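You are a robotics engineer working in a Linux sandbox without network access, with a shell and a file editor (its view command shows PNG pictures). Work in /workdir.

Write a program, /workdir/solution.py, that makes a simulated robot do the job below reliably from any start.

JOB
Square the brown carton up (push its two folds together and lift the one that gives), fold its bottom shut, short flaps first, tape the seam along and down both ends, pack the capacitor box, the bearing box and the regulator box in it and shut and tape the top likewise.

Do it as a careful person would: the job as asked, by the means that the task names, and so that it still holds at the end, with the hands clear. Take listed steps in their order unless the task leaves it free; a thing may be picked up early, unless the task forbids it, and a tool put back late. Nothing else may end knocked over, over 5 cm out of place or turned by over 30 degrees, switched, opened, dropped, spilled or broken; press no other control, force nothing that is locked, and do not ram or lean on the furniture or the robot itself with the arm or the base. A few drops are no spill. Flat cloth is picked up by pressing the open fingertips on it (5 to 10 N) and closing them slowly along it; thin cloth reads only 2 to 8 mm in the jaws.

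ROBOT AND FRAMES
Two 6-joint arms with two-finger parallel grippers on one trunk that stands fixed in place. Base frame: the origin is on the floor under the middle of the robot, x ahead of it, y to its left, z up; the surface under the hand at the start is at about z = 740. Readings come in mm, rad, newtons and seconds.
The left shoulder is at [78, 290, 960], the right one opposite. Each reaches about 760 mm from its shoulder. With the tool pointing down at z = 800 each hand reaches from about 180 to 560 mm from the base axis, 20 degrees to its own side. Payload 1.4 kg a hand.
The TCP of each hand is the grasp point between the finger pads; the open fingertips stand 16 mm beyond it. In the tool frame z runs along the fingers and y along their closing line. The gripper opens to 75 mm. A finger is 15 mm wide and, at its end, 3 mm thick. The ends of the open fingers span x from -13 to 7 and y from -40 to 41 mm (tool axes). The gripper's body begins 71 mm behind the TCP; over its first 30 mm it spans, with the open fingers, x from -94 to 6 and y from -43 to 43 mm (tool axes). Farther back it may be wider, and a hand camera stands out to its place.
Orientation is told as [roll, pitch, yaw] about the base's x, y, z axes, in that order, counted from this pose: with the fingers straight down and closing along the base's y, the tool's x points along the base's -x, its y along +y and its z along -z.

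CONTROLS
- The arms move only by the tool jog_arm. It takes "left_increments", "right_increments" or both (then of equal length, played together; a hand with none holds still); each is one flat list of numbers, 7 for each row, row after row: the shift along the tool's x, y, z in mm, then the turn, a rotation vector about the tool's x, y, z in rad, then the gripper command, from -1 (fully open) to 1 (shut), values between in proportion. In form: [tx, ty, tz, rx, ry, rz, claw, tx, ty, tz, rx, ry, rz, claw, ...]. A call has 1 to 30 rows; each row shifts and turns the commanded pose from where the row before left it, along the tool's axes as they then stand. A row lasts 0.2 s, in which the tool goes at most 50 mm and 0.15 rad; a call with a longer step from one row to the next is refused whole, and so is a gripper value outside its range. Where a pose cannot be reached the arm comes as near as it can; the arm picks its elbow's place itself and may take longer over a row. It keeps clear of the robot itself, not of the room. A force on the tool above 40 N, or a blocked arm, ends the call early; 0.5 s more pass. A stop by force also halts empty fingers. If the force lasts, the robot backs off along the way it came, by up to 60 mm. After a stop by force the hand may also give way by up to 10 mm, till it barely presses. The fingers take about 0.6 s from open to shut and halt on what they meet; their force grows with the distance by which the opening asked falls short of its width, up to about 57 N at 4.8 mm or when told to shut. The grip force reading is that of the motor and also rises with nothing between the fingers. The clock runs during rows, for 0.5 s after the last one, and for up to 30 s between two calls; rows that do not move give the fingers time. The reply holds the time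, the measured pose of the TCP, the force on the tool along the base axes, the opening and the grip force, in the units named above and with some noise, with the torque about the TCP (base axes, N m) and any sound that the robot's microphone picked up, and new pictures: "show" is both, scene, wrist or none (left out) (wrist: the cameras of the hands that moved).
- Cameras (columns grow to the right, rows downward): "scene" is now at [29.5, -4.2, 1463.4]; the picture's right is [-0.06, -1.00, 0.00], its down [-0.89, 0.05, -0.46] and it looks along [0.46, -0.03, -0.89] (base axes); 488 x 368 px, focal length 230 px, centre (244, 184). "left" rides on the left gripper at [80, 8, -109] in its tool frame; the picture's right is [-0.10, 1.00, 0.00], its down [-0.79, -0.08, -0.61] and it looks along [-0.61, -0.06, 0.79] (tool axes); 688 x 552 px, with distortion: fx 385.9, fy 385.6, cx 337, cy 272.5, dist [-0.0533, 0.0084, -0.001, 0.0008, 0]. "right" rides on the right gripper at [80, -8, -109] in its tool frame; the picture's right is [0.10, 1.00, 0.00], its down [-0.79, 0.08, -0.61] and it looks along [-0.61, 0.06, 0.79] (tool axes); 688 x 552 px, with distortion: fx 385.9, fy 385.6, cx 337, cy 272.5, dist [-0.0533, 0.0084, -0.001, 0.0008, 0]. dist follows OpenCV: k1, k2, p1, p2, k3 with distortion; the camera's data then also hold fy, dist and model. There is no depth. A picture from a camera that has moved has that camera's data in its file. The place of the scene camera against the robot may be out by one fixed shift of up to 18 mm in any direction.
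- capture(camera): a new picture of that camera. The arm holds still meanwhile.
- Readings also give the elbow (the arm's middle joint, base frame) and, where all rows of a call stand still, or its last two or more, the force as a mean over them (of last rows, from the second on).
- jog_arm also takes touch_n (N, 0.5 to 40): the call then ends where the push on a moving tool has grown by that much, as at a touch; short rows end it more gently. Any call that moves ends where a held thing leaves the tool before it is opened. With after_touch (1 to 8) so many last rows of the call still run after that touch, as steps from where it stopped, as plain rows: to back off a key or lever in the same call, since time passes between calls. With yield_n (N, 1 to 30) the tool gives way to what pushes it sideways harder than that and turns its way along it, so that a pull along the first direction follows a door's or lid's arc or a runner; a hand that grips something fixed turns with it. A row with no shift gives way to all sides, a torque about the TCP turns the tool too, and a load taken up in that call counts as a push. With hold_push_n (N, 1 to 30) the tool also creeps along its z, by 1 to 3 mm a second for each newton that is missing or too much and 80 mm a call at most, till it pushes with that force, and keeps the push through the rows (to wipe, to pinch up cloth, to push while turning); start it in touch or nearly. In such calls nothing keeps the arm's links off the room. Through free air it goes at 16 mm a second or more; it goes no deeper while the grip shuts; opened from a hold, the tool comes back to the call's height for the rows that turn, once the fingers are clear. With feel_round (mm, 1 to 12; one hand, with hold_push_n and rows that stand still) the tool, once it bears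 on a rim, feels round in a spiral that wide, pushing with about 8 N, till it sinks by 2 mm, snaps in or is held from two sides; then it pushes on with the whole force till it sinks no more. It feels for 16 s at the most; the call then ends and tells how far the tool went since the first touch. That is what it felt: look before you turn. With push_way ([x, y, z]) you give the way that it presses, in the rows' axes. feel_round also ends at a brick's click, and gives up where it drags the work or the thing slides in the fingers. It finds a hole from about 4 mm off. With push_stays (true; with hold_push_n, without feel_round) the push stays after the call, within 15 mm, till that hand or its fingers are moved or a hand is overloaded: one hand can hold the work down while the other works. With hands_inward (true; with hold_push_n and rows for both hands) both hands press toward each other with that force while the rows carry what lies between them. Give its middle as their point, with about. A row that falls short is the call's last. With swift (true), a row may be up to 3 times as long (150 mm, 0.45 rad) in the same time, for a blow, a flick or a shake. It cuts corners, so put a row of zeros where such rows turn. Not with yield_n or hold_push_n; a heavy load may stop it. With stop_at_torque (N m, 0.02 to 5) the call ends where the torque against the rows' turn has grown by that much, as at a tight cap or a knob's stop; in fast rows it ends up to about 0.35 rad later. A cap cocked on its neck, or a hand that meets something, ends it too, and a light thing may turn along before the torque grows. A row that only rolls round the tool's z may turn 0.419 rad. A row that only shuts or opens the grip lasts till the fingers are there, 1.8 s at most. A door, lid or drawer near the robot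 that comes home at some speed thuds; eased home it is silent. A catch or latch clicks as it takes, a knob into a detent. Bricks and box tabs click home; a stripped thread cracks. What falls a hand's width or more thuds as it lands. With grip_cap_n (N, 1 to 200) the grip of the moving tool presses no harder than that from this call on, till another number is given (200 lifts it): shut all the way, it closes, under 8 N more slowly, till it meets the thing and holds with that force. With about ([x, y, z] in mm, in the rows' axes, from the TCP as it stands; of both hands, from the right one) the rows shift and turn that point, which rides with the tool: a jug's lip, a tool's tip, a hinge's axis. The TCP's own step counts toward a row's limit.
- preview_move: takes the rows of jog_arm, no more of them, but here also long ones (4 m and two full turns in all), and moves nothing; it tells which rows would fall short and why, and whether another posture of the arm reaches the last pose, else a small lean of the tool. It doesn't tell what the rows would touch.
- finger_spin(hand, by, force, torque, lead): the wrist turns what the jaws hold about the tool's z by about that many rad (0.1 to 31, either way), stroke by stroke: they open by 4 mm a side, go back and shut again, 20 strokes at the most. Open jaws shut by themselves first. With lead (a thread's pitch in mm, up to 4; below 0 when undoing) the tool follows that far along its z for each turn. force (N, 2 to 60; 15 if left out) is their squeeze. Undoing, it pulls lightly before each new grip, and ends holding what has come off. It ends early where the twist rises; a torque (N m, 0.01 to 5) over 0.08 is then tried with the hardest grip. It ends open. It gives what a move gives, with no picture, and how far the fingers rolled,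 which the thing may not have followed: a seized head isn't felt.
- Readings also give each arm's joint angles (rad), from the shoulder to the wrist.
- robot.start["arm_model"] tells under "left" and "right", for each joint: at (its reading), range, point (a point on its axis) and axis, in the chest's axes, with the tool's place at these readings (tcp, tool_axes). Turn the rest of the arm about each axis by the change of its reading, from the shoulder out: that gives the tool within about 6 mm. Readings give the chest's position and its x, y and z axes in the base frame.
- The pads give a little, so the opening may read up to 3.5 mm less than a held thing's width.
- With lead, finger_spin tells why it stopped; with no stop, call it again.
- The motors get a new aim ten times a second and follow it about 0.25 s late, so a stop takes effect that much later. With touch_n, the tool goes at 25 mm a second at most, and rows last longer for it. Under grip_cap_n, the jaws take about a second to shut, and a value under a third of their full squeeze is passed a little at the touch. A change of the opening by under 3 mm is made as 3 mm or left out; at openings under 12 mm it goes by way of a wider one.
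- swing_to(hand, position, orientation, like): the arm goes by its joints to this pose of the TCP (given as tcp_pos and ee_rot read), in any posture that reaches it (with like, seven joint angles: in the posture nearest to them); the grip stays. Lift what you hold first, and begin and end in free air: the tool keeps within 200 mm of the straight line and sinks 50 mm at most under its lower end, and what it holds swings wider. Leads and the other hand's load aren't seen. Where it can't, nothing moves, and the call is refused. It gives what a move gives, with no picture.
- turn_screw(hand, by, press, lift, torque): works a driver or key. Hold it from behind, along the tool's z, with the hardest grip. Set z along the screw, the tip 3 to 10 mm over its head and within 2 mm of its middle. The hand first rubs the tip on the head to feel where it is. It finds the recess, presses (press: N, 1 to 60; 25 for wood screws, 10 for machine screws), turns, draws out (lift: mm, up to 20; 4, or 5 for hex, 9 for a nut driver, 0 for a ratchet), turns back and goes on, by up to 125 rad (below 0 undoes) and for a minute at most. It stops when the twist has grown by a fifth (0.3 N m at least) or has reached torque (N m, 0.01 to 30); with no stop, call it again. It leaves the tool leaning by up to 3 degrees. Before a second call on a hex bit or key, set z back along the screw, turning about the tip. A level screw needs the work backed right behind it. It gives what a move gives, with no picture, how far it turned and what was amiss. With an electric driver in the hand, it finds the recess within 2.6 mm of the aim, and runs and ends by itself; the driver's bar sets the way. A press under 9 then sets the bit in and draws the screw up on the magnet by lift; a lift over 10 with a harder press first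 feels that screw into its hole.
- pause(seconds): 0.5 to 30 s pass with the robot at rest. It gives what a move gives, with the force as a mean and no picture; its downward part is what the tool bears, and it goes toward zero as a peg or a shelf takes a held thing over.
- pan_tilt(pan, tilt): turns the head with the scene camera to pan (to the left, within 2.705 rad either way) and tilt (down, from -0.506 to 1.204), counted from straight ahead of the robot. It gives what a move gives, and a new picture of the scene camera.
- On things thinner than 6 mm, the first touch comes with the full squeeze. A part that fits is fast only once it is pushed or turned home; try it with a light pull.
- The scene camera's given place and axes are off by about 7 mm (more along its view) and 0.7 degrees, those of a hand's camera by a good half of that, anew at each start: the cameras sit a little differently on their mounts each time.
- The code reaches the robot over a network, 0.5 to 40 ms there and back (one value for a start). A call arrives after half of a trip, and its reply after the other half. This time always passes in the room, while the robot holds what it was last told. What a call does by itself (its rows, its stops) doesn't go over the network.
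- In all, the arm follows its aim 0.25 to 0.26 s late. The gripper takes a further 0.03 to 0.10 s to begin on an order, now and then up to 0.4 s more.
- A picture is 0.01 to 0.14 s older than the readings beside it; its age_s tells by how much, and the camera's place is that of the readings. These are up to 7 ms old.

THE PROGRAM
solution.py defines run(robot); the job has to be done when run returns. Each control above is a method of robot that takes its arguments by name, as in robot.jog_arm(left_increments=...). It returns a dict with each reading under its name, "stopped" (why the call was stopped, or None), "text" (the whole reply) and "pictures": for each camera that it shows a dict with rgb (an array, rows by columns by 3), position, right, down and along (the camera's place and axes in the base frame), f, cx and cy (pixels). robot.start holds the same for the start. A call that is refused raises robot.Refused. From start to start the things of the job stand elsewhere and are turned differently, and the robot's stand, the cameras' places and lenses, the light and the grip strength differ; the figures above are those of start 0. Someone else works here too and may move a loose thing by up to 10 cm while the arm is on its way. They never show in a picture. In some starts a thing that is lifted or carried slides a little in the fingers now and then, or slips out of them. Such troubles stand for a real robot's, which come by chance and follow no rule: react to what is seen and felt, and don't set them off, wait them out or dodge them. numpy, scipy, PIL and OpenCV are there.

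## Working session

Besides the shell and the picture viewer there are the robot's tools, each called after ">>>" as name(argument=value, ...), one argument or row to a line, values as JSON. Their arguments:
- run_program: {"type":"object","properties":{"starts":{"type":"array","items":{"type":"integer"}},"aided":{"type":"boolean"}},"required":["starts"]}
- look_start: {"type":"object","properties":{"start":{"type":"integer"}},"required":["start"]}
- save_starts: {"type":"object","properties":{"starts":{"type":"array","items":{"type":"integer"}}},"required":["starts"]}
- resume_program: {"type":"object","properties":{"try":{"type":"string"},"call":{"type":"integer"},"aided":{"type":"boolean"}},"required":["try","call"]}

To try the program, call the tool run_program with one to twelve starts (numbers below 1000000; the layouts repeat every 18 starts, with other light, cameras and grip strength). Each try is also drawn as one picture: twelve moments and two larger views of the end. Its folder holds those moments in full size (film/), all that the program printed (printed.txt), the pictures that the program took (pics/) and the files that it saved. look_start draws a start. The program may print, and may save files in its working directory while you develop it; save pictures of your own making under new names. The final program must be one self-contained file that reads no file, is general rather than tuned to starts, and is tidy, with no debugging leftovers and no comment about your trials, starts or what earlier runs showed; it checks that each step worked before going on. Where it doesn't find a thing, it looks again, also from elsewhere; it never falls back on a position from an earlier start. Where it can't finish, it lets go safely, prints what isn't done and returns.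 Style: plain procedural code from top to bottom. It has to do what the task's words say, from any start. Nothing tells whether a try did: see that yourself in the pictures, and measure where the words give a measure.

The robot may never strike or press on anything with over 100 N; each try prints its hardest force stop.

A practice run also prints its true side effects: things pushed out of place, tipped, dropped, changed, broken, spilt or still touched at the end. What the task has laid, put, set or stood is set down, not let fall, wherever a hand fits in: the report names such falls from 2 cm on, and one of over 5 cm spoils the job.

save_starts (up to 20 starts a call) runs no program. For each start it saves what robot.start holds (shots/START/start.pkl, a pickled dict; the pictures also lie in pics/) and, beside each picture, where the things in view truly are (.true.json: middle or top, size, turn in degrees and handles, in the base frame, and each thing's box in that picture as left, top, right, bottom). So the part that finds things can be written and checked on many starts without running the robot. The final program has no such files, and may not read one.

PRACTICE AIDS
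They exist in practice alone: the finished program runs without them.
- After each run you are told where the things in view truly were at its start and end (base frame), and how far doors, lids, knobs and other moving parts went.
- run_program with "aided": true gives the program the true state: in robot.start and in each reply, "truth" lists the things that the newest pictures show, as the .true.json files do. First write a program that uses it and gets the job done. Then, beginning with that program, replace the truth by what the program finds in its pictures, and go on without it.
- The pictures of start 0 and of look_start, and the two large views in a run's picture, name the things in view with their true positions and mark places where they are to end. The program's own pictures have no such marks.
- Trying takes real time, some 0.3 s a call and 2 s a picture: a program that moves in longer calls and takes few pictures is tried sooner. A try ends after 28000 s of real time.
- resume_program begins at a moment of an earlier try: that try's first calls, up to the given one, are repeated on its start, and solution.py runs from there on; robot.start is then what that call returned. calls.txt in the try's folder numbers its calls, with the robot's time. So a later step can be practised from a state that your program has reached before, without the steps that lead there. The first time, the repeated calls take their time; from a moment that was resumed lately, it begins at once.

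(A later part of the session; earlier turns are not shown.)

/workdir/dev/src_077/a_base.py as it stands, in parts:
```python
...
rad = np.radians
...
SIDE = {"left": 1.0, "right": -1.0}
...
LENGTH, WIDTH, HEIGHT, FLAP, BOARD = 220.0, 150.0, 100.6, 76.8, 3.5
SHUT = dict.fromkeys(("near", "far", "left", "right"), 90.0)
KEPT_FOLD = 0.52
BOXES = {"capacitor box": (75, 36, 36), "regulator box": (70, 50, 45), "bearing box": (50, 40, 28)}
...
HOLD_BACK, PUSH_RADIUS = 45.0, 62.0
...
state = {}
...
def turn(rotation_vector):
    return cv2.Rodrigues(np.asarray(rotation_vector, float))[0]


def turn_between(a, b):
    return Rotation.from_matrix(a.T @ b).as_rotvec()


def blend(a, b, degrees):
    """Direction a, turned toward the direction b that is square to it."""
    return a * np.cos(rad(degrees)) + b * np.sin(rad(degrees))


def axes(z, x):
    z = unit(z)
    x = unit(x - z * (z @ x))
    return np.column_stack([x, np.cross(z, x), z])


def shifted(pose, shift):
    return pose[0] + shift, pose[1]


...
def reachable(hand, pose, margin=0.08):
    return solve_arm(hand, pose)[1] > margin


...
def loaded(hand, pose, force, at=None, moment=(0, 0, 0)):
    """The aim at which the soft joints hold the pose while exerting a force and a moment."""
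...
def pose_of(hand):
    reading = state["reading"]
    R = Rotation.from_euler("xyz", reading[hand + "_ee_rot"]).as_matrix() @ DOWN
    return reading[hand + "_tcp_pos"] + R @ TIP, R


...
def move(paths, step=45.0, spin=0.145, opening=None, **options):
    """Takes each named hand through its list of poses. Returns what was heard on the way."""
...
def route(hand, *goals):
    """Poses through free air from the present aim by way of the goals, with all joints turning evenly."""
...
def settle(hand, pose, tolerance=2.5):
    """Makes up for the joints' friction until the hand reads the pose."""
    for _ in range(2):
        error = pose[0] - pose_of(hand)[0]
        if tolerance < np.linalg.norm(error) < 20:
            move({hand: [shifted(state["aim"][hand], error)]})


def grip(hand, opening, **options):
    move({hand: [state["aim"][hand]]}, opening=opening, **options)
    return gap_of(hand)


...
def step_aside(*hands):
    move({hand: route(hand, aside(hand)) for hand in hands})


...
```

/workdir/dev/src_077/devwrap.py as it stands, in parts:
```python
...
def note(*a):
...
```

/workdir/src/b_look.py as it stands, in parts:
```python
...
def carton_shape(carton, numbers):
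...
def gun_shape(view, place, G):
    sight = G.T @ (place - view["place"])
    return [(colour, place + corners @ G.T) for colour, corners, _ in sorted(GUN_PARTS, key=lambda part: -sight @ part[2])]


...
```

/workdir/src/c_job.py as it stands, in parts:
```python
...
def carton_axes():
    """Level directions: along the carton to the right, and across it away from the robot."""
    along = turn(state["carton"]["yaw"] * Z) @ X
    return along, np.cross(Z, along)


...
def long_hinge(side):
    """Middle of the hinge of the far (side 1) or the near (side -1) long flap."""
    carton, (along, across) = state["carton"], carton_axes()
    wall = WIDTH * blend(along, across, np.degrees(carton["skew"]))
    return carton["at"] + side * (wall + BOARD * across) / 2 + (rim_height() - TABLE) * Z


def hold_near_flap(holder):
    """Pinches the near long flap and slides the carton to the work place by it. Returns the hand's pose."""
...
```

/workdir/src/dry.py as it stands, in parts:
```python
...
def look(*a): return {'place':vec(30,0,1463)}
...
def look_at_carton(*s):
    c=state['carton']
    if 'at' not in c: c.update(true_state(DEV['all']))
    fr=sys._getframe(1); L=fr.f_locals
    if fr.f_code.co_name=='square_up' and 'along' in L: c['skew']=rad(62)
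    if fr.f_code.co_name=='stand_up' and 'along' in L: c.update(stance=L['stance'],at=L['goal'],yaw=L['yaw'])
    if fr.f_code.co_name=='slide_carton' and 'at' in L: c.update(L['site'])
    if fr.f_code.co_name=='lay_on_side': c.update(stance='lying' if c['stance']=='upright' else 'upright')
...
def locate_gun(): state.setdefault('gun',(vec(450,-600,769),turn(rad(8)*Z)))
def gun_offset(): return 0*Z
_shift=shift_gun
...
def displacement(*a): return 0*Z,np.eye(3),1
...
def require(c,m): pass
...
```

```bash
cd /workdir/src; ./sub a_base.py <<'E'
    for degrees in sorted(range(-60, 61, 2), key=abs):
...
            return leaned
===>
    for margin, degrees in itertools.product((0.12, 0.02), sorted(range(-60, 61, 2), key=abs)):
        leaned = pose[0], turn(rad(degrees) * across) @ pose[1]
        if reachable(hand, leaned, margin):
            return leaned
E
./sub b_look.py <<'E'
def carton_offset(hand):
...
    return shift
===>
def offset_in(view, hand, thing, shape, limit):
    """How far from its expected place, near the fingertips, the camera of a hand sees a thing."""
    shift, twist, share = displacement(view, shape, pose_of(hand)[0])
    note("offset", thing, hand, shift.round(), np.degrees(turn_between(np.eye(3), twist)).round(), share)
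    require(share > 0.4 and np.linalg.norm(shift) < limit, f"the {thing} was moved")
    return shift


def carton_offset(hand):
    carton = state["carton"]
    return offset_in(look(hand), hand, "carton", carton_shape(carton, (*carton["at"][:2], carton["yaw"], carton["skew"])), 35)
=====
    """How far from its expected place the camera of the hand over it sees the gun."""
...
    return offset
===>
    view = look("right")
    return offset_in(view, "right", "tape gun", gun_shape(view, *state["gun"]), 22) * (1, 1, 0)
E
./sub c_job.py <<'E'
        if span < 55 and reachable("left", pose):
===>
        if span < 55 and reachable("left", pose, 0.13):
=====
    settle("left", pose, 4)
    take_hold
===>
    require(pose_of("left")[0][2] < pose[0][2] + 13, f"the fingers came down on the {name}")
    settle("left", pose, 4)
    take_hold
=====
    """One hand holds the carton; the other pushes the short flap on its side as far past shut as it goes."""
...
    require(min(flaps["left"], flaps["right"]) > 77, "a short flap does not stay folded")
===>
    """One hand holds the carton; the other pushes the short flap on its side as far past shut as it goes."""
    pinch = hold_near_flap(holder)
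    carton, (along, across) = state["carton"], carton_axes()
    out, loose = SIDE[holder] * along, not carton["floor"] and carton["flaps"]["right"] < LOCKING_FOLD
    hinge = long_hinge(-1) + (LENGTH + BOARD) / 2 * out + (WIDTH + BOARD) / 2 * across - BOARD * Z

    # A loose carton is pushed close to the held wall, so that the flap folds before the walls skew.
    def push(angle):
        outward = blend(out, Z, max(angle, 0))
        tip = hinge + PUSH_RADIUS * (np.cos(rad(max(angle, 0))) * Z - np.sin(rad(angle)) * out) + 4 * outward
        nearer = np.interp(angle, (25, 65, 120), (20 + 19 * loose, 20, 8))
        facing = blend(out, -across, np.interp(angle, (25, 65), (8 * loose, 0)))
        return tip - nearer * across, axes(blend(-Z, -facing, np.interp(angle, (10, 100, 165), (45, 33, 3))), facing)

    # The long flap is held leaning outward, or it would bar the short one.
    def hold(force):
        R = turn(rad(tilt) * along)
        return loaded(holder, (pinch[0] + 48 * (R @ Z - Z), R @ pinch[1]), force)

    move({pusher: route(pusher, shifted(push(-60), 40 * out + 10 * Z)) + [push(-55)], holder: [hold(-4 * Z)]}, opening=None)
    hinge += carton_offset(pusher)
    reach = hinge - pose_of(holder)[0]
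    move({pusher: [push(-10)]}, step=12, opening=45)
    angle, force, radial, stalls = -5.0, 1.5, 0.0, 0
    while angle < 175 and stalls < (1 if angle > 145 else 5):
        goal = min(angle + 14, 185)
        press = force * blend(out, Z, max(angle, 0))
        state["opening"][pusher] = np.interp(goal, (50, 85), (45, 15))
        move({pusher: [loaded(pusher, push(goal), radial * blend(Z, -out, angle) - press)],
              holder: [hold(0.8 * press * (1, 1, 0) - 4 * Z)]}, step=12)
        hinge[:2] = (pose_of(holder)[0] + reach)[:2]
        arm = pose_of(pusher)[0] - 4 * blend(out, Z, max(angle, 0)) - hinge
        reached = 90 - np.degrees(np.arctan2(arm[2], -arm @ out))
        note("F %.1f %.1f angle %.0f r %.0f" % (force, radial, reached, np.hypot(arm @ out, arm[2])))
        force = np.clip(force + 0.1 * (goal + 3 - reached), 0, 10)
        radial = np.clip(0.7 * radial + 0.15 * (PUSH_RADIUS - np.hypot(arm @ out, arm[2])), -3, 3)
        angle, stalls = max(angle, reached), (stalls + 1) * (reached < angle + 3)
    note("folded", pusher, round(angle), tilt)
    back = [push(a) for a in np.linspace(angle, min(angle, 75), 4)]
    move({pusher: back + [shifted(push(min(angle, 60)), 30 * Z + 60 * out)], holder: [hold(-2 * Z)]}, step=25)
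    move({holder: [pinch]})
    grip(holder, 45)
    move({holder: [shifted(pinch, 65 * Z)]})
    step_aside("left", "right")
    carton["flaps"][pusher] = min(max(carton["flaps"][pusher], KEPT_FOLD * angle), 90)


def fold_short_flaps():
    """Folds the right short flap till it holds the carton square, then both far enough past shut to stay level."""
    flaps = state["carton"]["flaps"]
    for tilt in (5, 5, 5, 9, 9, 9, 12):
        holder, pusher = ("left", "right") if flaps["right"] < max(LOCKING_FOLD, flaps["left"]) else ("right", "left")
        if flaps[pusher] < 83:
            fold_short_flap(holder, pusher, tilt)
            look_at_carton()
            if abs(state["carton"]["skew"] - np.pi / 2) > rad(13):
                flaps.update(left=0.0, right=10.0)
    require(min(flaps["left"], flaps["right"]) > 77, "a short flap does not stay folded")
=====
def fold_short_flap(holder, pusher):
===>
def fold_short_flap(holder, pusher, tilt):
=====
, holder: [hold(-4 * Z)]}, opening=None)
===>
, holder: [hold(-4 * Z)]})
=====
        return long_hinge(side) + (depth - LENGTH / 2) * along + radius * up, axes(along - 0.35 * up, -up)
===>
        swing = turn(max(rad(-88) - carton["yaw"], 0) * Z)
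        return long_hinge(side) + (depth - LENGTH / 2) * along + radius * up, swing @ axes(along - 0.35 * up, -up)
=====
    path = [shifted(pose, 0.5 * offset) for pose in path]
===>
    path = [shifted(pose, offset) for pose in path]
=====
    pose = shifted(pose, 0.7 * gun_offset())
===>
    pose = shifted(pose, gun_offset())
E
sed -i 's/^KEPT_FOLD = 0.52/KEPT_FOLD, LOCKING_FOLD = 0.52, 65.0/' a_base.py
sed -i 's/^def gun_offset(): return 0\*Z/&/' dry.py; ./mk 6
```

```text
clear the work place/lyi {'leaf': (7, 4, 'left')}
square the carton up/lyi {'table': (-13, 30, 'left')}
stand the carton bottom up/lyi {'pole': (-2, 33, 'right')}
dry end 95 calls 169 s 
```

>>> run_program(
  starts=[42,43,44,45,46,47],
  aided=true,
)

```text
start 42: the program ran to its end; ended at 279 s after 186 calls; force stops 0; side effects: pk gun is still touched; picture: runs/079_start42/film.png
truly, at the start (base frame, mm): brown carton middle [375.0, -150.0, 742.0], turned -81.0 degrees; capacitor box middle [348.0, 160.0, 758.0], turned -73.0 degrees; brown carton inside top [331.0, -157.0, 818.0], turned -81.0 degrees; bearing box middle [414.0, 45.0, 754.0], turned 22.0 degrees; regulator box middle [502.0, 148.0, 762.0], turned 177.0 degrees; brown carton front bottom flap middle [287.0, -164.0, 742.0], turned to 0.0 degrees (shut 90.0, open 0.0); brown carton left wall middle [369.0, -115.0, 748.0], turned to 2.0 degrees (shut 90.0, open 0.0); brown carton left bottom flap middle [285.0, -129.0, 748.0], turned to 0.0 degrees (shut 90.0, open 0.0); brown carton back wall middle [399.0, -298.0, 751.0], turned to 178.0 degrees (shut 90.0, open 0.0); brown carton back bottom flap middle [311.0, -312.0, 751.0], turned to 0.0 degrees (shut 90.0, open 0.0); brown carton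 front top flap middle [463.0, -135.0, 742.0], turned to 0.0 degrees (shut 90.0, open 0.0); brown carton left top flap middle [453.0, -101.0, 748.0], turned to 0.0 degrees (shut 90.0, open 0.0); brown carton back top flap middle [487.0, -283.0, 751.0], turned to 0.0 degrees (shut 90.0, open 0.0); carton leaflet middle [707.0, -111.0, 873.0], turned -91.0 degrees
truly, at the end (base frame, mm): brown carton middle [296.0, -20.0, 866.0], turned -94.0 degrees; capacitor box middle [307.0, 282.0, 758.0], turned -6.0 degrees; brown carton inside top [373.0, -25.0, 911.0], turned -94.0 degrees; bearing box middle [416.0, 323.0, 754.0], turned -5.0 degrees; regulator box middle [302.0, 393.0, 762.0], turned 174.0 degrees; red tape gun middle [461.0, -539.0, 937.0], turned 98.0 degrees; brown carton left wall middle [380.0, 84.0, 866.0], turned to 87.4 degrees (shut 90.0, open 0.0); brown carton left bottom flap middle [376.0, 46.0, 910.0], turned to 95.6 degrees (shut 90.0, open 0.0); brown carton left top flap middle [380.0, 83.0, 782.0], turned to 1.0 degrees (shut 90.0, open 0.0); brown carton front bottom flap middle [295.0, -19.0, 955.0], turned to -1.5 degrees (shut 90.0, open 0.0); brown carton right bottom flap middle [369.0, -102.0, 909.0], turned to 97.0 degrees (shut 90.0, open 0.0); brown carton back bottom flap middle [450.0, -36.0, 955.0], turned to -0.9 degrees (shut 90.0, open 0.0)
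truly, parts that move: brown carton front bottom flap turns from 90 (shut) to 0 (open) degrees: 0 at the start, -8.2 to 1.2 on the way, -1.5 at the end; brown carton left wall turns from 90 (shut) to 0 (open) degrees: 2 at the start, 2 to 135 on the way, 87.4 at the end; brown carton left bottom flap turns from 90 (shut) to 0 (open) degrees: 0 at the start, 0 to 172 on the way, 95.6 at the end; brown carton back wall turns from 90 (shut) to 0 (open) degrees: 178 at the start, 45 to 178 on the way, 92.6 at the end; brown carton back bottom flap turns from 90 (shut) to 0 (open) degrees: 0 at the start, -5.1 to 5.6 on the way, -0.9 at the end; brown carton front top flap turns from 90 (shut) to 0 (open) degrees: 0 at the start, -0.1 to 3.2 on the way, 0 at the end; brown carton left top flap turns from 90 (shut) to 0 (open) degrees: 0 at the start, 0 to 4 on the way, 1 at the end; brown carton back top flap turns from 90 (shut) to 0 (open) degrees: 0 at the start, -1.2 to 0.2 on the way, 0.2 at the end

start 43: the program ran to its end; ended at 455 s after 286 calls; force stops 0; side effects: pk gun is still touched; picture: runs/079_start43/film.png
truly, at the start (base frame, mm): brown carton middle [340.0, -215.0, 742.0], turned -99.0 degrees; capacitor box middle [398.0, 137.0, 758.0], turned -139.0 degrees; brown carton inside top [296.0, -208.0, 818.0], turned -99.0 degrees; bearing box middle [274.0, 27.0, 754.0], turned -77.0 degrees; regulator box middle [506.0, 126.0, 762.0], turned 81.0 degrees; brown carton left wall middle [346.0, -180.0, 748.0], turned to 2.0 degrees (shut 90.0, open 0.0); brown carton left bottom flap middle [262.0, -166.0, 748.0], turned to 0.0 degrees (shut 90.0, open 0.0); brown carton front bottom flap middle [253.0, -200.0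, 742.0], turned to 0.0 degrees (shut 90.0, open 0.0); brown carton left top flap middle [430.0, -194.0, 748.0], turned to 0.0 degrees (shut 90.0, open 0.0); brown carton front top flap middle [428.0, -229.0, 742.0], turned to 0.0 degrees (shut 90.0, open 0.0); brown carton back wall middle [316.0, -363.0, 751.0], turned to 178.0 degrees (shut 90.0, open 0.0); brown carton back bottom flap middle [228.0, -348.0, 751.0], turned to 0.0 degrees (shut 90.0, open 0.0); brown carton back top flap middle [404.0, -377.0, 751.0], turned to 0.0 degrees (shut 90.0, open 0.0); carton leaflet middle [719.0, -250.0, 873.0], turned -90.0 degrees; red tape gun middle [354.0, -616.0, 769.0], turned 10.0 degrees
truly, at the end (base frame, mm): brown carton middle [290.0, -13.0, 866.0], turned -92.0 degrees; capacitor box middle [278.0, 281.0, 758.0], turned -179.0 degrees; brown carton inside top [366.0, -16.0, 911.0], turned -92.0 degrees; bearing box middle [437.0, 281.0, 754.0], turned 1.0 degrees; regulator box middle [360.0, 348.0, 762.0], turned -179.0 degrees; red tape gun middle [468.0, -533.0, 922.0], turned 88.0 degrees; brown carton left wall middle [370.0, 93.0, 866.0], turned to 87.4 degrees (shut 90.0, open 0.0); brown carton left bottom flap middle [367.0, 55.0, 911.0], turned to 93.4 degrees (shut 90.0, open 0.0); brown carton left top flap middle [370.0, 92.0, 782.0], turned to 0.2 degrees (shut 90.0, open 0.0); carton leaflet middle [719.0, -250.0, 873.0], turned -90.0 degrees; brown carton front bottom flap middle [291.0, -13.0, 955.0], turned to 1.3 degrees (shut 90.0, open 0.0); brown carton back bottom flap middle [443.0, -25.0, 955.0], turned to -0.2 degrees (shut 90.0, open 0.0); brown carton right bottom flap middle [365.0, -93.0, 914.0], turned to 89.4 degrees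 (shut 90.0, open 0.0)
truly, parts that move: brown carton left wall turns from 90 (shut) to 0 (open) degrees: 2 at the start, 2 to 134.1 on the way, 87.4 at the end; brown carton left bottom flap turns from 90 (shut) to 0 (open) degrees: 0 at the start, 0 to 172 on the way, 93.4 at the end; brown carton front bottom flap turns from 90 (shut) to 0 (open) degrees: 0 at the start, -5.7 to 3.2 on the way, 1.3 at the end; brown carton left top flap turns from 90 (shut) to 0 (open) degrees: 0 at the start, 0 to 0.2 on the way, 0.2 at the end; brown carton front top flap turns from 90 (shut) to 0 (open) degrees: 0 at the start, -1.9 to 3.8 on the way, 0.5 at the end; brown carton back wall turns from 90 (shut) to 0 (open) degrees: 178 at the start, 45.9 to 178 on the way, 92.6 at the end; brown carton back bottom flap turns from 90 (shut) to 0 (open) degrees: 0 at the start, -5.8 to 0 on the way, -0.2 at the end; brown carton back top flap turns from 90 (shut) to 0 (open) degrees: 0 at the start, 0 to 2.4 on the way, 0.8 at the end

start 44: the program ran to its end; ended at 276 s after 192 calls; force stops 0; side effects: none; picture: runs/079_start44/film.png
truly, at the start (base frame, mm): brown carton middle [539.0, -193.0, 742.0], turned -103.0 degrees; capacitor box middle [351.0, -29.0, 758.0], turned 142.0 degrees; brown carton inside top [496.0, -183.0, 818.0], turned -103.0 degrees; bearing box middle [372.0, 69.0, 754.0], turned 58.0 degrees; regulator box middle [543.0, 102.0, 762.0], turned -100.0 degrees; brown carton front bottom flap middle [453.0, -173.0, 742.0], turned to 0.0 degrees (shut 90.0, open 0.0); brown carton back bottom flap middle [418.0, -319.0, 751.0], turned to 0.0 degrees (shut 90.0, open 0.0); brown carton left bottom flap middle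 [464.0, -140.0, 748.0], turned to 0.0 degrees (shut 90.0, open 0.0); brown carton right bottom flap middle [414.0, -354.0, 744.0], turned to -0.0 degrees (shut 90.0, open 0.0); brown carton back wall middle [505.0, -339.0, 751.0], turned to 178.0 degrees (shut 90.0, open 0.0); brown carton left wall middle [547.0, -159.0, 748.0], turned to 2.0 degrees (shut 90.0, open 0.0)
truly, at the end (base frame, mm): brown carton middle [290.0, -20.0, 866.0], turned -90.0 degrees; capacitor box middle [507.0, 294.0, 758.0], turned 179.0 degrees; brown carton inside top [367.0, -21.0, 911.0], turned -90.0 degrees; bearing box middle [430.0, 286.0, 754.0], turned 179.0 degrees; regulator box middle [322.0, 284.0, 762.0], turned 178.0 degrees; red tape gun middle [540.0, -647.0, 769.0], turned 55.0 degrees; brown carton left wall middle [368.0, 88.0, 866.0], turned to 87.4 degrees (shut 90.0, open 0.0); brown carton left bottom flap middle [366.0, 50.0, 914.0], turned to 88.8 degrees (shut 90.0, open 0.0); brown carton left top flap middle [368.0, 87.0, 782.0], turned to 1.1 degrees (shut 90.0, open 0.0); brown carton front bottom flap middle [289.0, -20.0, 955.0], turned to -1.4 degrees (shut 90.0, open 0.0); brown carton back bottom flap middle [445.0, -28.0, 955.0], turned to -1.4 degrees (shut 90.0, open 0.0)
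truly, parts that move: brown carton front bottom flap turns from 90 (shut) to 0 (open) degrees: 0 at the start, -9.3 to 1.9 on the way, -1.4 at the end; brown carton back bottom flap turns from 90 (shut) to 0 (open) degrees: 0 at the start, -2.6 to 8.4 on the way, -1.4 at the end; brown carton left bottom flap turns from 90 (shut) to 0 (open) degrees: 0 at the start, 0 to 169.2 on the way, 88.8 at the end; brown carton right bottom flap turns from 90 (shut) to 0 (open) degrees: -0 at the start, -0.3 to 172 on the way, 94.7 at the end; brown carton back wall turns from 90 (shut) to 0 (open) degrees: 178 at the start, 45 to 178 on the way, 92.6 at the end; brown carton left wall turns from 90 (shut) to 0 (open) degrees: 2 at the start, 2 to 135 on the way, 87.4 at the end; brown carton back top flap turns from 90 (shut) to 0 (open) degrees: 0 at the start, -1.2 to 5.2 on the way, 1 at the end; brown carton front top flap turns from 90 (shut) to 0 (open) degrees: 0 at the start, -2.8 to 1.2 on the way, -0.2 at the end

start 45: the program ran to its end; ended at 38 s after 29 calls; force stops 0; side effects: pk regulator is still touched; picture: runs/079_start45/film.png
truly, at the start (base frame, mm): brown carton middle [476.0, -199.0, 742.0], turned -76.0 degrees; capacitor box middle [268.0, -6.0, 758.0], turned -163.0 degrees; brown carton inside top [433.0, -210.0, 818.0], turned -76.0 degrees; bearing box middle [277.0, -84.0, 754.0], turned -130.0 degrees; regulator box middle [531.0, 12.0, 762.0], turned -88.0 degrees; brown carton front bottom flap middle [390.0, -221.0, 742.0], turned to 0.0 degrees (shut 90.0, open 0.0); brown carton left bottom flap middle [385.0, -186.0, 748.0], turned to 0.0 degrees (shut 90.0, open 0.0); brown carton back bottom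 flap middle [428.0, -366.0, 751.0], turned to 0.0 degrees (shut 90.0, open 0.0); brown carton left wall middle [467.0, -165.0, 748.0], turned to 2.0 degrees (shut 90.0, open 0.0); brown carton back wall middle [514.0, -344.0, 751.0], turned to 178.0 degrees (shut 90.0, open 0.0); brown carton left top flap middle [550.0, -144.0, 748.0], turned to 0.0 degrees (shut 90.0, open 0.0); brown carton front top flap middle [562.0, -177.0, 742.0], turned to 0.0 degrees (shut 90.0, open 0.0); brown carton back top flap middle [600.0, -322.0, 751.0], turned to 0.0 degrees (shut 90.0, open 0.0); red tape gun middle [365.0, -667.0, 769.0], turned 16.0 degrees; carton leaflet middle [740.0, -175.0, 873.0], turned -82.0 degrees
truly, at the end (base frame, mm): brown carton middle [476.0, -199.0, 742.0], turned -76.0 degrees; capacitor box middle [268.0, -6.0, 758.0], turned -163.0 degrees; brown carton inside top [433.0, -210.0, 818.0], turned -76.0 degrees; bearing box middle [277.0, -84.0, 754.0], turned -130.0 degrees; regulator box middle [286.0, 286.0, 802.0], turned 2.0 degrees; red tape gun middle [365.0, -667.0, 769.0], turned 16.0 degrees; brown carton right bottom flap middle [440.0, -399.0, 744.0], turned to -0.0 degrees (shut 90.0, open 0.0); brown carton back bottom flap middle [428.0, -366.0, 751.0], turned to 0.0 degrees (shut 90.0, open 0.0); brown carton back wall middle [514.0, -344.0, 751.0], turned to 178.0 degrees (shut 90.0, open 0.0)
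truly, parts that move: brown carton front bottom flap turns from 90 (shut) to 0 (open) degrees: 0 at the start, 0 to 0 on the way, 0 at the end; brown carton left bottom flap turns from 90 (shut) to 0 (open) degrees: 0 at the start, 0 to 0 on the way, 0 at the end; brown carton back bottom flap turns from 90 (shut) to 0 (open) degrees: 0 at the start, 0 to 0 on the way, 0 at the end; brown carton left wall turns from 90 (shut) to 0 (open) degrees: 2 at the start, 2 to 2 on the way, 2 at the end; brown carton back wall turns from 90 (shut) to 0 (open) degrees: 178 at the start, 178 to 178 on the way, 178 at the end; brown carton left top flap turns from 90 (shut) to 0 (open) degrees: 0 at the start, 0 to 0 on the way, 0 at the end; brown carton front top flap turns from 90 (shut) to 0 (open) degrees: 0 at the start, 0 to 0 on the way, 0 at the end; brown carton back top flap turns from 90 (shut) to 0 (open) degrees: 0 at the start, 0 to 0 on the way, 0 at the end

start 46: the program ran to its end; ended at 227 s after 151 calls; force stops 0; side effects: pk gun is still touched; picture: runs/079_start46/film.png
truly, at the start (base frame, mm): brown carton middle [290.0, -125.0, 742.0], turned -90.0 degrees; capacitor box middle [424.0, 26.0, 758.0], turned -12.0 degrees; brown carton inside top [245.0, -125.0, 818.0], turned -90.0 degrees; bearing box middle [283.0, 155.0, 754.0], turned -90.0 degrees; regulator box middle [427.0, 170.0, 762.0], turned -36.0 degrees; brown carton left wall middle [290.0, -90.0, 748.0], turned to 2.0 degrees (shut 90.0, open 0.0); brown carton back wall middle [290.0, -275.0, 751.0], turned to 178.0 degrees (shut 90.0, open 0.0); brown carton left bottom flap middle [205.0, -90.0, 748.0], turned to 0.0 degrees (shut 90.0, open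 0.0); brown carton front bottom flap middle [201.0, -125.0, 742.0], turned to 0.0 degrees (shut 90.0, open 0.0); brown carton left top flap middle [375.0, -90.0, 748.0], turned to 0.0 degrees (shut 90.0, open 0.0); brown carton front top flap middle [379.0, -125.0, 742.0], turned to 0.0 degrees (shut 90.0, open 0.0); brown carton back bottom flap middle [201.0, -275.0, 751.0], turned to 0.0 degrees (shut 90.0, open 0.0); brown carton back top flap middle [379.0, -275.0, 751.0], turned to 0.0 degrees (shut 90.0, open 0.0); carton leaflet middle [669.0, -200.0, 873.0], turned -90.0 degrees
truly, at the end (base frame, mm): brown carton middle [306.0, -21.0, 866.0], turned -89.0 degrees; capacitor box middle [389.0, 322.0, 758.0], turned -4.0 degrees; brown carton inside top [383.0, -20.0, 911.0], turned -89.0 degrees; bearing box middle [274.0, 398.0, 754.0], turned -6.0 degrees; regulator box middle [289.0, 284.0, 762.0], turned -5.0 degrees; red tape gun middle [463.0, -545.0, 940.0], turned -44.0 degrees; brown carton left wall middle [382.0, 89.0, 866.0], turned to 87.4 degrees (shut 90.0, open 0.0); brown carton left bottom flap middle [380.0, 51.0, 908.0], turned to 97.7 degrees (shut 90.0, open 0.0); brown carton left top flap middle [382.0, 88.0, 782.0], turned to 1.0 degrees (shut 90.0, open 0.0); carton leaflet middle [669.0, -200.0, 873.0], turned -90.0 degrees; brown carton front bottom flap middle [305.0, -21.0, 955.0], turned to -0.5 degrees (shut 90.0, open 0.0); brown carton right bottom flap middle [385.0, -97.0, 916.0], turned to 86.2 degrees (shut 90.0, open 0.0); brown carton back bottom flap middle [459.0, -26.0, 955.0], turned to 0.9 degrees (shut 90.0, open 0.0)
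truly, parts that move: brown carton left wall turns from 90 (shut) to 0 (open) degrees: 2 at the start, 2 to 135 on the way, 87.4 at the end; brown carton back wall turns from 90 (shut) to 0 (open) degrees: 178 at the start, 45 to 178 on the way, 92.6 at the end; brown carton left bottom flap turns from 90 (shut) to 0 (open) degrees: 0 at the start, 0 to 172 on the way, 97.7 at the end; brown carton front bottom flap turns from 90 (shut) to 0 (open) degrees: 0 at the start, -9.6 to 1.3 on the way, -0.5 at the end; brown carton left top flap turns from 90 (shut) to 0 (open) degrees: 0 at the start, 0 to 4.6 on the way, 1 at the end; brown carton front top flap turns from 90 (shut) to 0 (open) degrees: 0 at the start, -0.4 to 5.5 on the way, 1.2 at the end; brown carton back bottom flap turns from 90 (shut) to 0 (open) degrees: 0 at the start, -4.4 to 7 on the way, 0.9 at the end; brown carton back top flap turns from 90 (shut) to 0 (open) degrees: 0 at the start, -1.6 to 3.2 on the way, 1.2 at the end

start 47: the program ran to its end; ended at 225 s after 150 calls; force stops 0; side effects: pk gun is still touched; picture: runs/079_start47/film.png
truly, at the start (base frame, mm): brown carton middle [340.0, -143.0, 742.0], turned -88.0 degrees; capacitor box middle [232.0, 101.0, 758.0], turned -39.0 degrees; brown carton inside top [296.0, -145.0, 818.0], turned -88.0 degrees; bearing box middle [504.0, 117.0, 754.0], turned 130.0 degrees; regulator box middle [437.0, 233.0, 762.0], turned -48.0 degrees; brown carton back wall middle [346.0, -293.0, 751.0], turned to 178.0 degrees (shut 90.0, open 0.0); brown carton back bottom flap middle [258.0, -297.0, 751.0], turned to 0.0 degrees (shut 90.0, open 0.0); brown carton left wall middle [339.0, -108.0, 748.0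], turned to 2.0 degrees (shut 90.0, open 0.0); brown carton front bottom flap middle [251.0, -147.0, 742.0], turned to 0.0 degrees (shut 90.0, open 0.0); brown carton back top flap middle [435.0, -289.0, 751.0], turned to 0.0 degrees (shut 90.0, open 0.0); brown carton left bottom flap middle [254.0, -112.0, 748.0], turned to 0.0 degrees (shut 90.0, open 0.0); brown carton front top flap middle [429.0, -140.0, 742.0], turned to 0.0 degrees (shut 90.0, open 0.0); brown carton left top flap middle [423.0, -105.0, 748.0], turned to 0.0 degrees (shut 90.0, open 0.0); red tape gun middle [367.0, -548.0, 769.0], turned 3.0 degrees; carton leaflet middle [710.0, -177.0, 873.0], turned -77.0 degrees
truly, at the end (base frame, mm): brown carton middle [288.0, -18.0, 866.0], turned -93.0 degrees; capacitor box middle [380.0, 321.0, 758.0], turned -3.0 degrees; brown carton inside top [364.0, -22.0, 911.0], turned -93.0 degrees; bearing box middle [282.0, 379.0, 754.0], turned 177.0 degrees; regulator box middle [281.0, 281.0, 762.0], turned -3.0 degrees; red tape gun middle [464.0, -536.0, 935.0], turned 69.0 degrees; brown carton left wall middle [370.0, 86.0, 866.0], turned to 87.4 degrees (shut 90.0, open 0.0); brown carton left bottom flap middle [367.0, 48.0, 910.0], turned to 94.9 degrees (shut 90.0, open 0.0); brown carton left top flap middle [370.0, 85.0, 782.0], turned to 1.3 degrees (shut 90.0, open 0.0); brown carton front bottom flap middle [288.0, -18.0, 955.0], turned to 0.3 degrees (shut 90.0, open 0.0); brown carton right bottom flap middle [362.0, -99.0, 914.0], turned to 88.6 degrees (shut 90.0, open 0.0); brown carton back bottom flap middle [442.0, -33.0, 955.0], turned to -1.4 degrees (shut 90.0, open 0.0); carton leaflet middle [710.0, -177.0, 873.0], turned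 -77.0 degrees
truly, parts that move: brown carton back wall turns from 90 (shut) to 0 (open) degrees: 178 at the start, 45 to 178 on the way, 92.6 at the end; brown carton back bottom flap turns from 90 (shut) to 0 (open) degrees: 0 at the start, -5.4 to 5.5 on the way, -1.4 at the end; brown carton left wall turns from 90 (shut) to 0 (open) degrees: 2 at the start, 2 to 135 on the way, 87.4 at the end; brown carton front bottom flap turns from 90 (shut) to 0 (open) degrees: 0 at the start, -6 to 1.2 on the way, 0.3 at the end; brown carton back top flap turns from 90 (shut) to 0 (open) degrees: 0 at the start, -0.2 to 1.7 on the way, 0.7 at the end; brown carton left bottom flap turns from 90 (shut) to 0 (open) degrees: 0 at the start, 0 to 172 on the way, 94.9 at the end; brown carton front top flap turns from 90 (shut) to 0 (open) degrees: 0 at the start, -1.2 to 3.8 on the way, 1.6 at the end; brown carton left top flap turns from 90 (shut) to 0 (open) degrees: 0 at the start, 0 to 2.6 on the way, 1.3 at the end
```

```bash
cd /workdir/src; ../l | grep -v -E ' roll | held .* box|== (find|clear)' | cut -c1-170
```

```text
#### 079_start42
 v regulator box 25 f386 [10 -10 5] (70, 50, 45)
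 44 == square the carton up t=60 real=60 | w=2 [387 -224 747] yaw -81
 61 == stand the carton bottom up t=98 real=97 | w=73 [416 -82 815] yaw -92
 68 tipped | w=72 bb=6 [361 -126 867] yaw -92
 72 == fold the short flaps of the bottom t=120 real=116 | w=72 [363 -126 866] yaw -92
 81 offset carton right [-6 5 0] [-2 -4 10] 0.94 [359 -57]
 97 folded right 156 5 | w=86 bf=-8 br=145 tf=3 [367 -36 866] yaw -96
 v carton 103 inverted [8 -1 4 -4]
 v carton 104 inverted [9 -1 4 -3]
 v carton 110 inverted [8 -0 4 -3]
 112 offset carton left [-3 -2 -1] [-1 0 -5] 0.94 [369 -27]
 126 folded left 175 5 | w=93 bf=-5 bl=172 br=83 [370 -18 867] yaw -91
 v carton 132 inverted [8 -1 5 -4]
 v carton 133 inverted [8 -1 5 -4]
 v carton 135 inverted [6 1 4 -2]
 141 offset carton right [-13 4 -3] [2 -3 8] 0.88 [372 -26]
 154 folded right 180 5 | w=87 bf=-4 bl=96 br=172 [371 -28 871] yaw -94 tilt [-0 -87 3]
 v carton 160 inverted [9 -1 6 -4]
 160 == take the tape gun for the bottom t=233 real=285 | w=87 bl=96 [373 -28 866] yaw -94
 163 offset tape gun right [4 6 -10] [-4 -1 3] 0.68 [373 -28]
 172 offset tape gun right [6 1 -6] [1 -2 3] 0.87 [373 -28]
 181 offset tape gun right [7 3 -6] [-2 -2 4] 0.61 [373 -28]
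 184 gun held [9 1 -2]
 186 == fold the far long flap of the bottom t=279 real=332 | w=87 bl=96 br=97 [373 -28 866] yaw -94
#### 079_start43
 v bearing box 34 f386 [1 -16 -1] (50, 40, 28)
 43 == square the carton up t=60 real=65 | w=2 [328 -289 746] yaw -99
 60 == stand the carton bottom up t=100 real=108 | w=73 [427 -88 816] yaw -90
 67 tipped | w=70 [367 -124 873] yaw -93 tilt [1 -86 4]
 71 == fold the short flaps of the bottom t=122 real=127 | w=70 [369 -125 866] yaw -92
 80 offset carton right [-6 13 -1] [-3 -5 7] 0.93 [359 -50]
 99 folded right 167 5 | w=84 bf=-5 br=156 tf=3 [359 -32 867] yaw -94
 114 offset carton left [-1 -6 -4] [-1 -3 -3] 0.93 [365 -21]
 127 folded left 176 5 | w=92 bf=-2 bl=172 br=90 [367 -15 866] yaw -92
 133 == take the tape gun for the bottom t=202 real=247 | w=87 bl=93 [366 -19 866] yaw -92
 136 offset tape gun right [8 -8 -1] [-4 4 2] 0.65 [366 -19]
 145 offset tape gun right [6 -2 -2] [-8 3 3] 0.62 [366 -19]
 154 offset tape gun right [8 -2 -1] [-6 3 3] 0.66 [366 -19]
 163 offset tape gun right [6 -2 -4] [-6 3 2] 0.67 [366 -19]
 172 offset tape gun right [7 -1 -2] [-8 2 3] 0.66 [366 -19]
 181 offset tape gun right [7 -0 -1] [-8 2 3] 0.64 [366 -19]
 190 offset tape gun right [9 -1 -2] [-6 2 3] 0.63 [366 -19]
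 199 offset tape gun right [7 -1 -3] [-8 3 3] 0.62 [366 -19]
 208 offset tape gun right [7 -2 -1] [-7 3 3] 0.6 [366 -19]
 214 !! the tape gun does not come to its place | w=87 bl=93 [366 -19 866] yaw -92
 227 offset tape gun right [6 -1 -3] [-8 2 2] 0.64 [366 -19]
 236 offset tape gun right [7 0 -2] [-8 2 3] 0.63 [366 -19]
 245 offset tape gun right [6 -1 -1] [-8 3 2] 0.59 [366 -19]
 254 offset tape gun right [7 0 -1] [-9 2 2] 0.61 [366 -19]
 263 offset tape gun right [6 -1 -3] [-8 3 2] 0.59 [366 -19]
 272 offset tape gun right [7 -0 -3] [-8 3 2] 0.59 [366 -19]
 281 offset tape gun right [-5 -8 -6] [-3 -3 4] 0.67 [366 -19]
 284 gun held [-8 -4 -1]
 286 == fold the far long flap of the bottom t=455 real=470 | w=87 bl=93 br=89 [366 -19 866] yaw -92
#### 079_start44
 43 == square the carton up t=61 real=65 | w=2 [522 -267 746] yaw -103
 60 == stand the carton bottom up t=100 real=107 | w=76 [420 -89 817] yaw -94
 67 tipped | w=70 bb=8 tb=5 [363 -119 867] yaw -88
 71 == fold the short flaps of the bottom t=122 real=126 | w=70 [360 -119 866] yaw -89
 80 offset carton right [-8 1 -1] [0 2 6] 0.93 [355 -53]
 95 folded right 158 5 | w=86 bf=-9 br=145 [367 -26 866] yaw -90
 110 offset carton left [-8 6 -4] [1 1 -5] 0.94 [368 -17]
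 123 folded left 177 5 | w=93 bf=-8 bl=169 br=82 [373 -14 868] yaw -91
 138 offset carton right [-6 -4 -0] [2 1 3] 0.9 [365 -22]
 151 folded right 179 5 | w=87 bf=-4 bl=89 br=172 [364 -24 871] yaw -91 tilt [0 -86 4]
 157 == take the tape gun for the bottom t=232 real=277 | w=87 bl=89 [367 -24 866] yaw -90
 160 offset tape gun right [4 14 -11] [-0 -5 3] 0.73 [367 -24]
 162 !! the tape gun's handle was missed | w=87 bl=89 [367 -24 866] yaw -90
 175 offset tape gun right [-2 12 -15] [-3 -6 -0] 0.81 [367 -24]
 177 !! the tape gun's handle was missed | w=87 bl=89 [367 -24 866] yaw -90
 190 offset tape gun right [0 11 -17] [-3 -5 -1] 0.83 [367 -24]
 192 !! the tape gun's handle was missed | w=87 bl=89 [367 -24 866] yaw -90
require:297 < take_hold:277 < lead_gun:1053 < shift_gun:1073 < bring_gun:1112 < take_gun:1164 < attempt:1468 RuntimeError("the tape gun's handle was missed")
 192 failed | w=87 bl=89 [367 -24 866] yaw -90
#### 079_start45
 ## 21 ["left hand out of reach, approached as far as the arm can: row 14 (row 14: the arm would meet the robot's body; short by 13.0 mm and 0.0 rad)"]
 21 !! a move was stopped (out of reach) | w=2 [495 -271 746] yaw -75
 ## 29 ["left hand out of reach, approached as far as the arm can: row 7 (row 7: the arm would meet the robot's body; short by 16.0 mm and 0.0 rad)"]
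require:297 < move:239 < stock_box:752 < let_go:1461 < attempt:1473 RuntimeError('a move was stopped (out of reach)')
 29 failed | w=2 [495 -272 746] yaw -76
#### 079_start46
 44 == square the carton up t=57 real=58 | w=2 [290 -200 747] yaw -90
 61 == stand the carton bottom up t=96 real=100 | w=76 [401 -81 816] yaw -90
 68 tipped | w=74 bb=7 tb=3 [361 -130 866] yaw -87
 v carton 72 inverted [12 2 -3 2]
 72 == fold the short flaps of the bottom t=118 real=118 | w=73 [361 -130 866] yaw -87
 v carton 73 inverted [12 2 -3 2]
 81 offset carton right [-13 3 -0] [-2 -0 9] 0.94 [366 -53]
 98 folded right 167 5 | w=85 bf=-10 br=149 tf=2 [376 -35 868] yaw -93
 113 offset carton left [-8 3 8] [-1 -6 -5] 0.89 [374 -24]
 128 folded left 171 5 | w=92 bf=-4 bl=172 br=86 tf=2 [374 -12 875] yaw -86 tilt [-0 -83 7]
 134 == take the tape gun for the bottom t=196 real=225 | w=87 bl=98 [383 -23 866] yaw -90
 137 offset tape gun right [3 8 -8] [2 0 -4] 0.91 [383 -23]
 146 offset tape gun right [1 6 -6] [2 0 -3] 0.7 [383 -23]
 149 gun held [14 -2 -0]
 151 == fold the far long flap of the bottom t=227 real=260 | w=87 bl=98 br=86 [383 -23 866] yaw -90
#### 079_start47
 43 == square the carton up t=58 real=62 | w=2 [343 -218 747] yaw -88
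 60 == stand the carton bottom up t=95 real=102 | w=74 [424 -78 816] yaw -88
 67 tipped | w=72 bb=6 [359 -121 866] yaw -94
 71 == fold the short flaps of the bottom t=117 real=121 | w=72 [359 -122 866] yaw -94
 80 offset carton right [-4 9 1] [-3 -4 8] 0.95 [360 -63]
 98 folded right 177 5 | w=84 bf=-6 br=155 tf=2 [365 -41 867] yaw -96
 113 offset carton left [3 -3 -3] [-0 -3 0] 0.88 [363 -27]
 127 folded left 167 5 | w=92 bf=-4 bl=172 br=89 tf=2 [365 -21 866] yaw -93
 133 == take the tape gun for the bottom t=195 real=237 | w=87 bl=95 [364 -26 866] yaw -93
 136 offset tape gun right [4 -1 -3] [2 3 5] 0.77 [364 -26]
 145 offset tape gun right [-4 6 -10] [-1 2 6] 0.66 [364 -26]
 148 gun held [5 9 -1]
 150 == fold the far long flap of the bottom t=225 real=272 | w=87 bl=95 br=89 [364 -26 866] yaw -93
```

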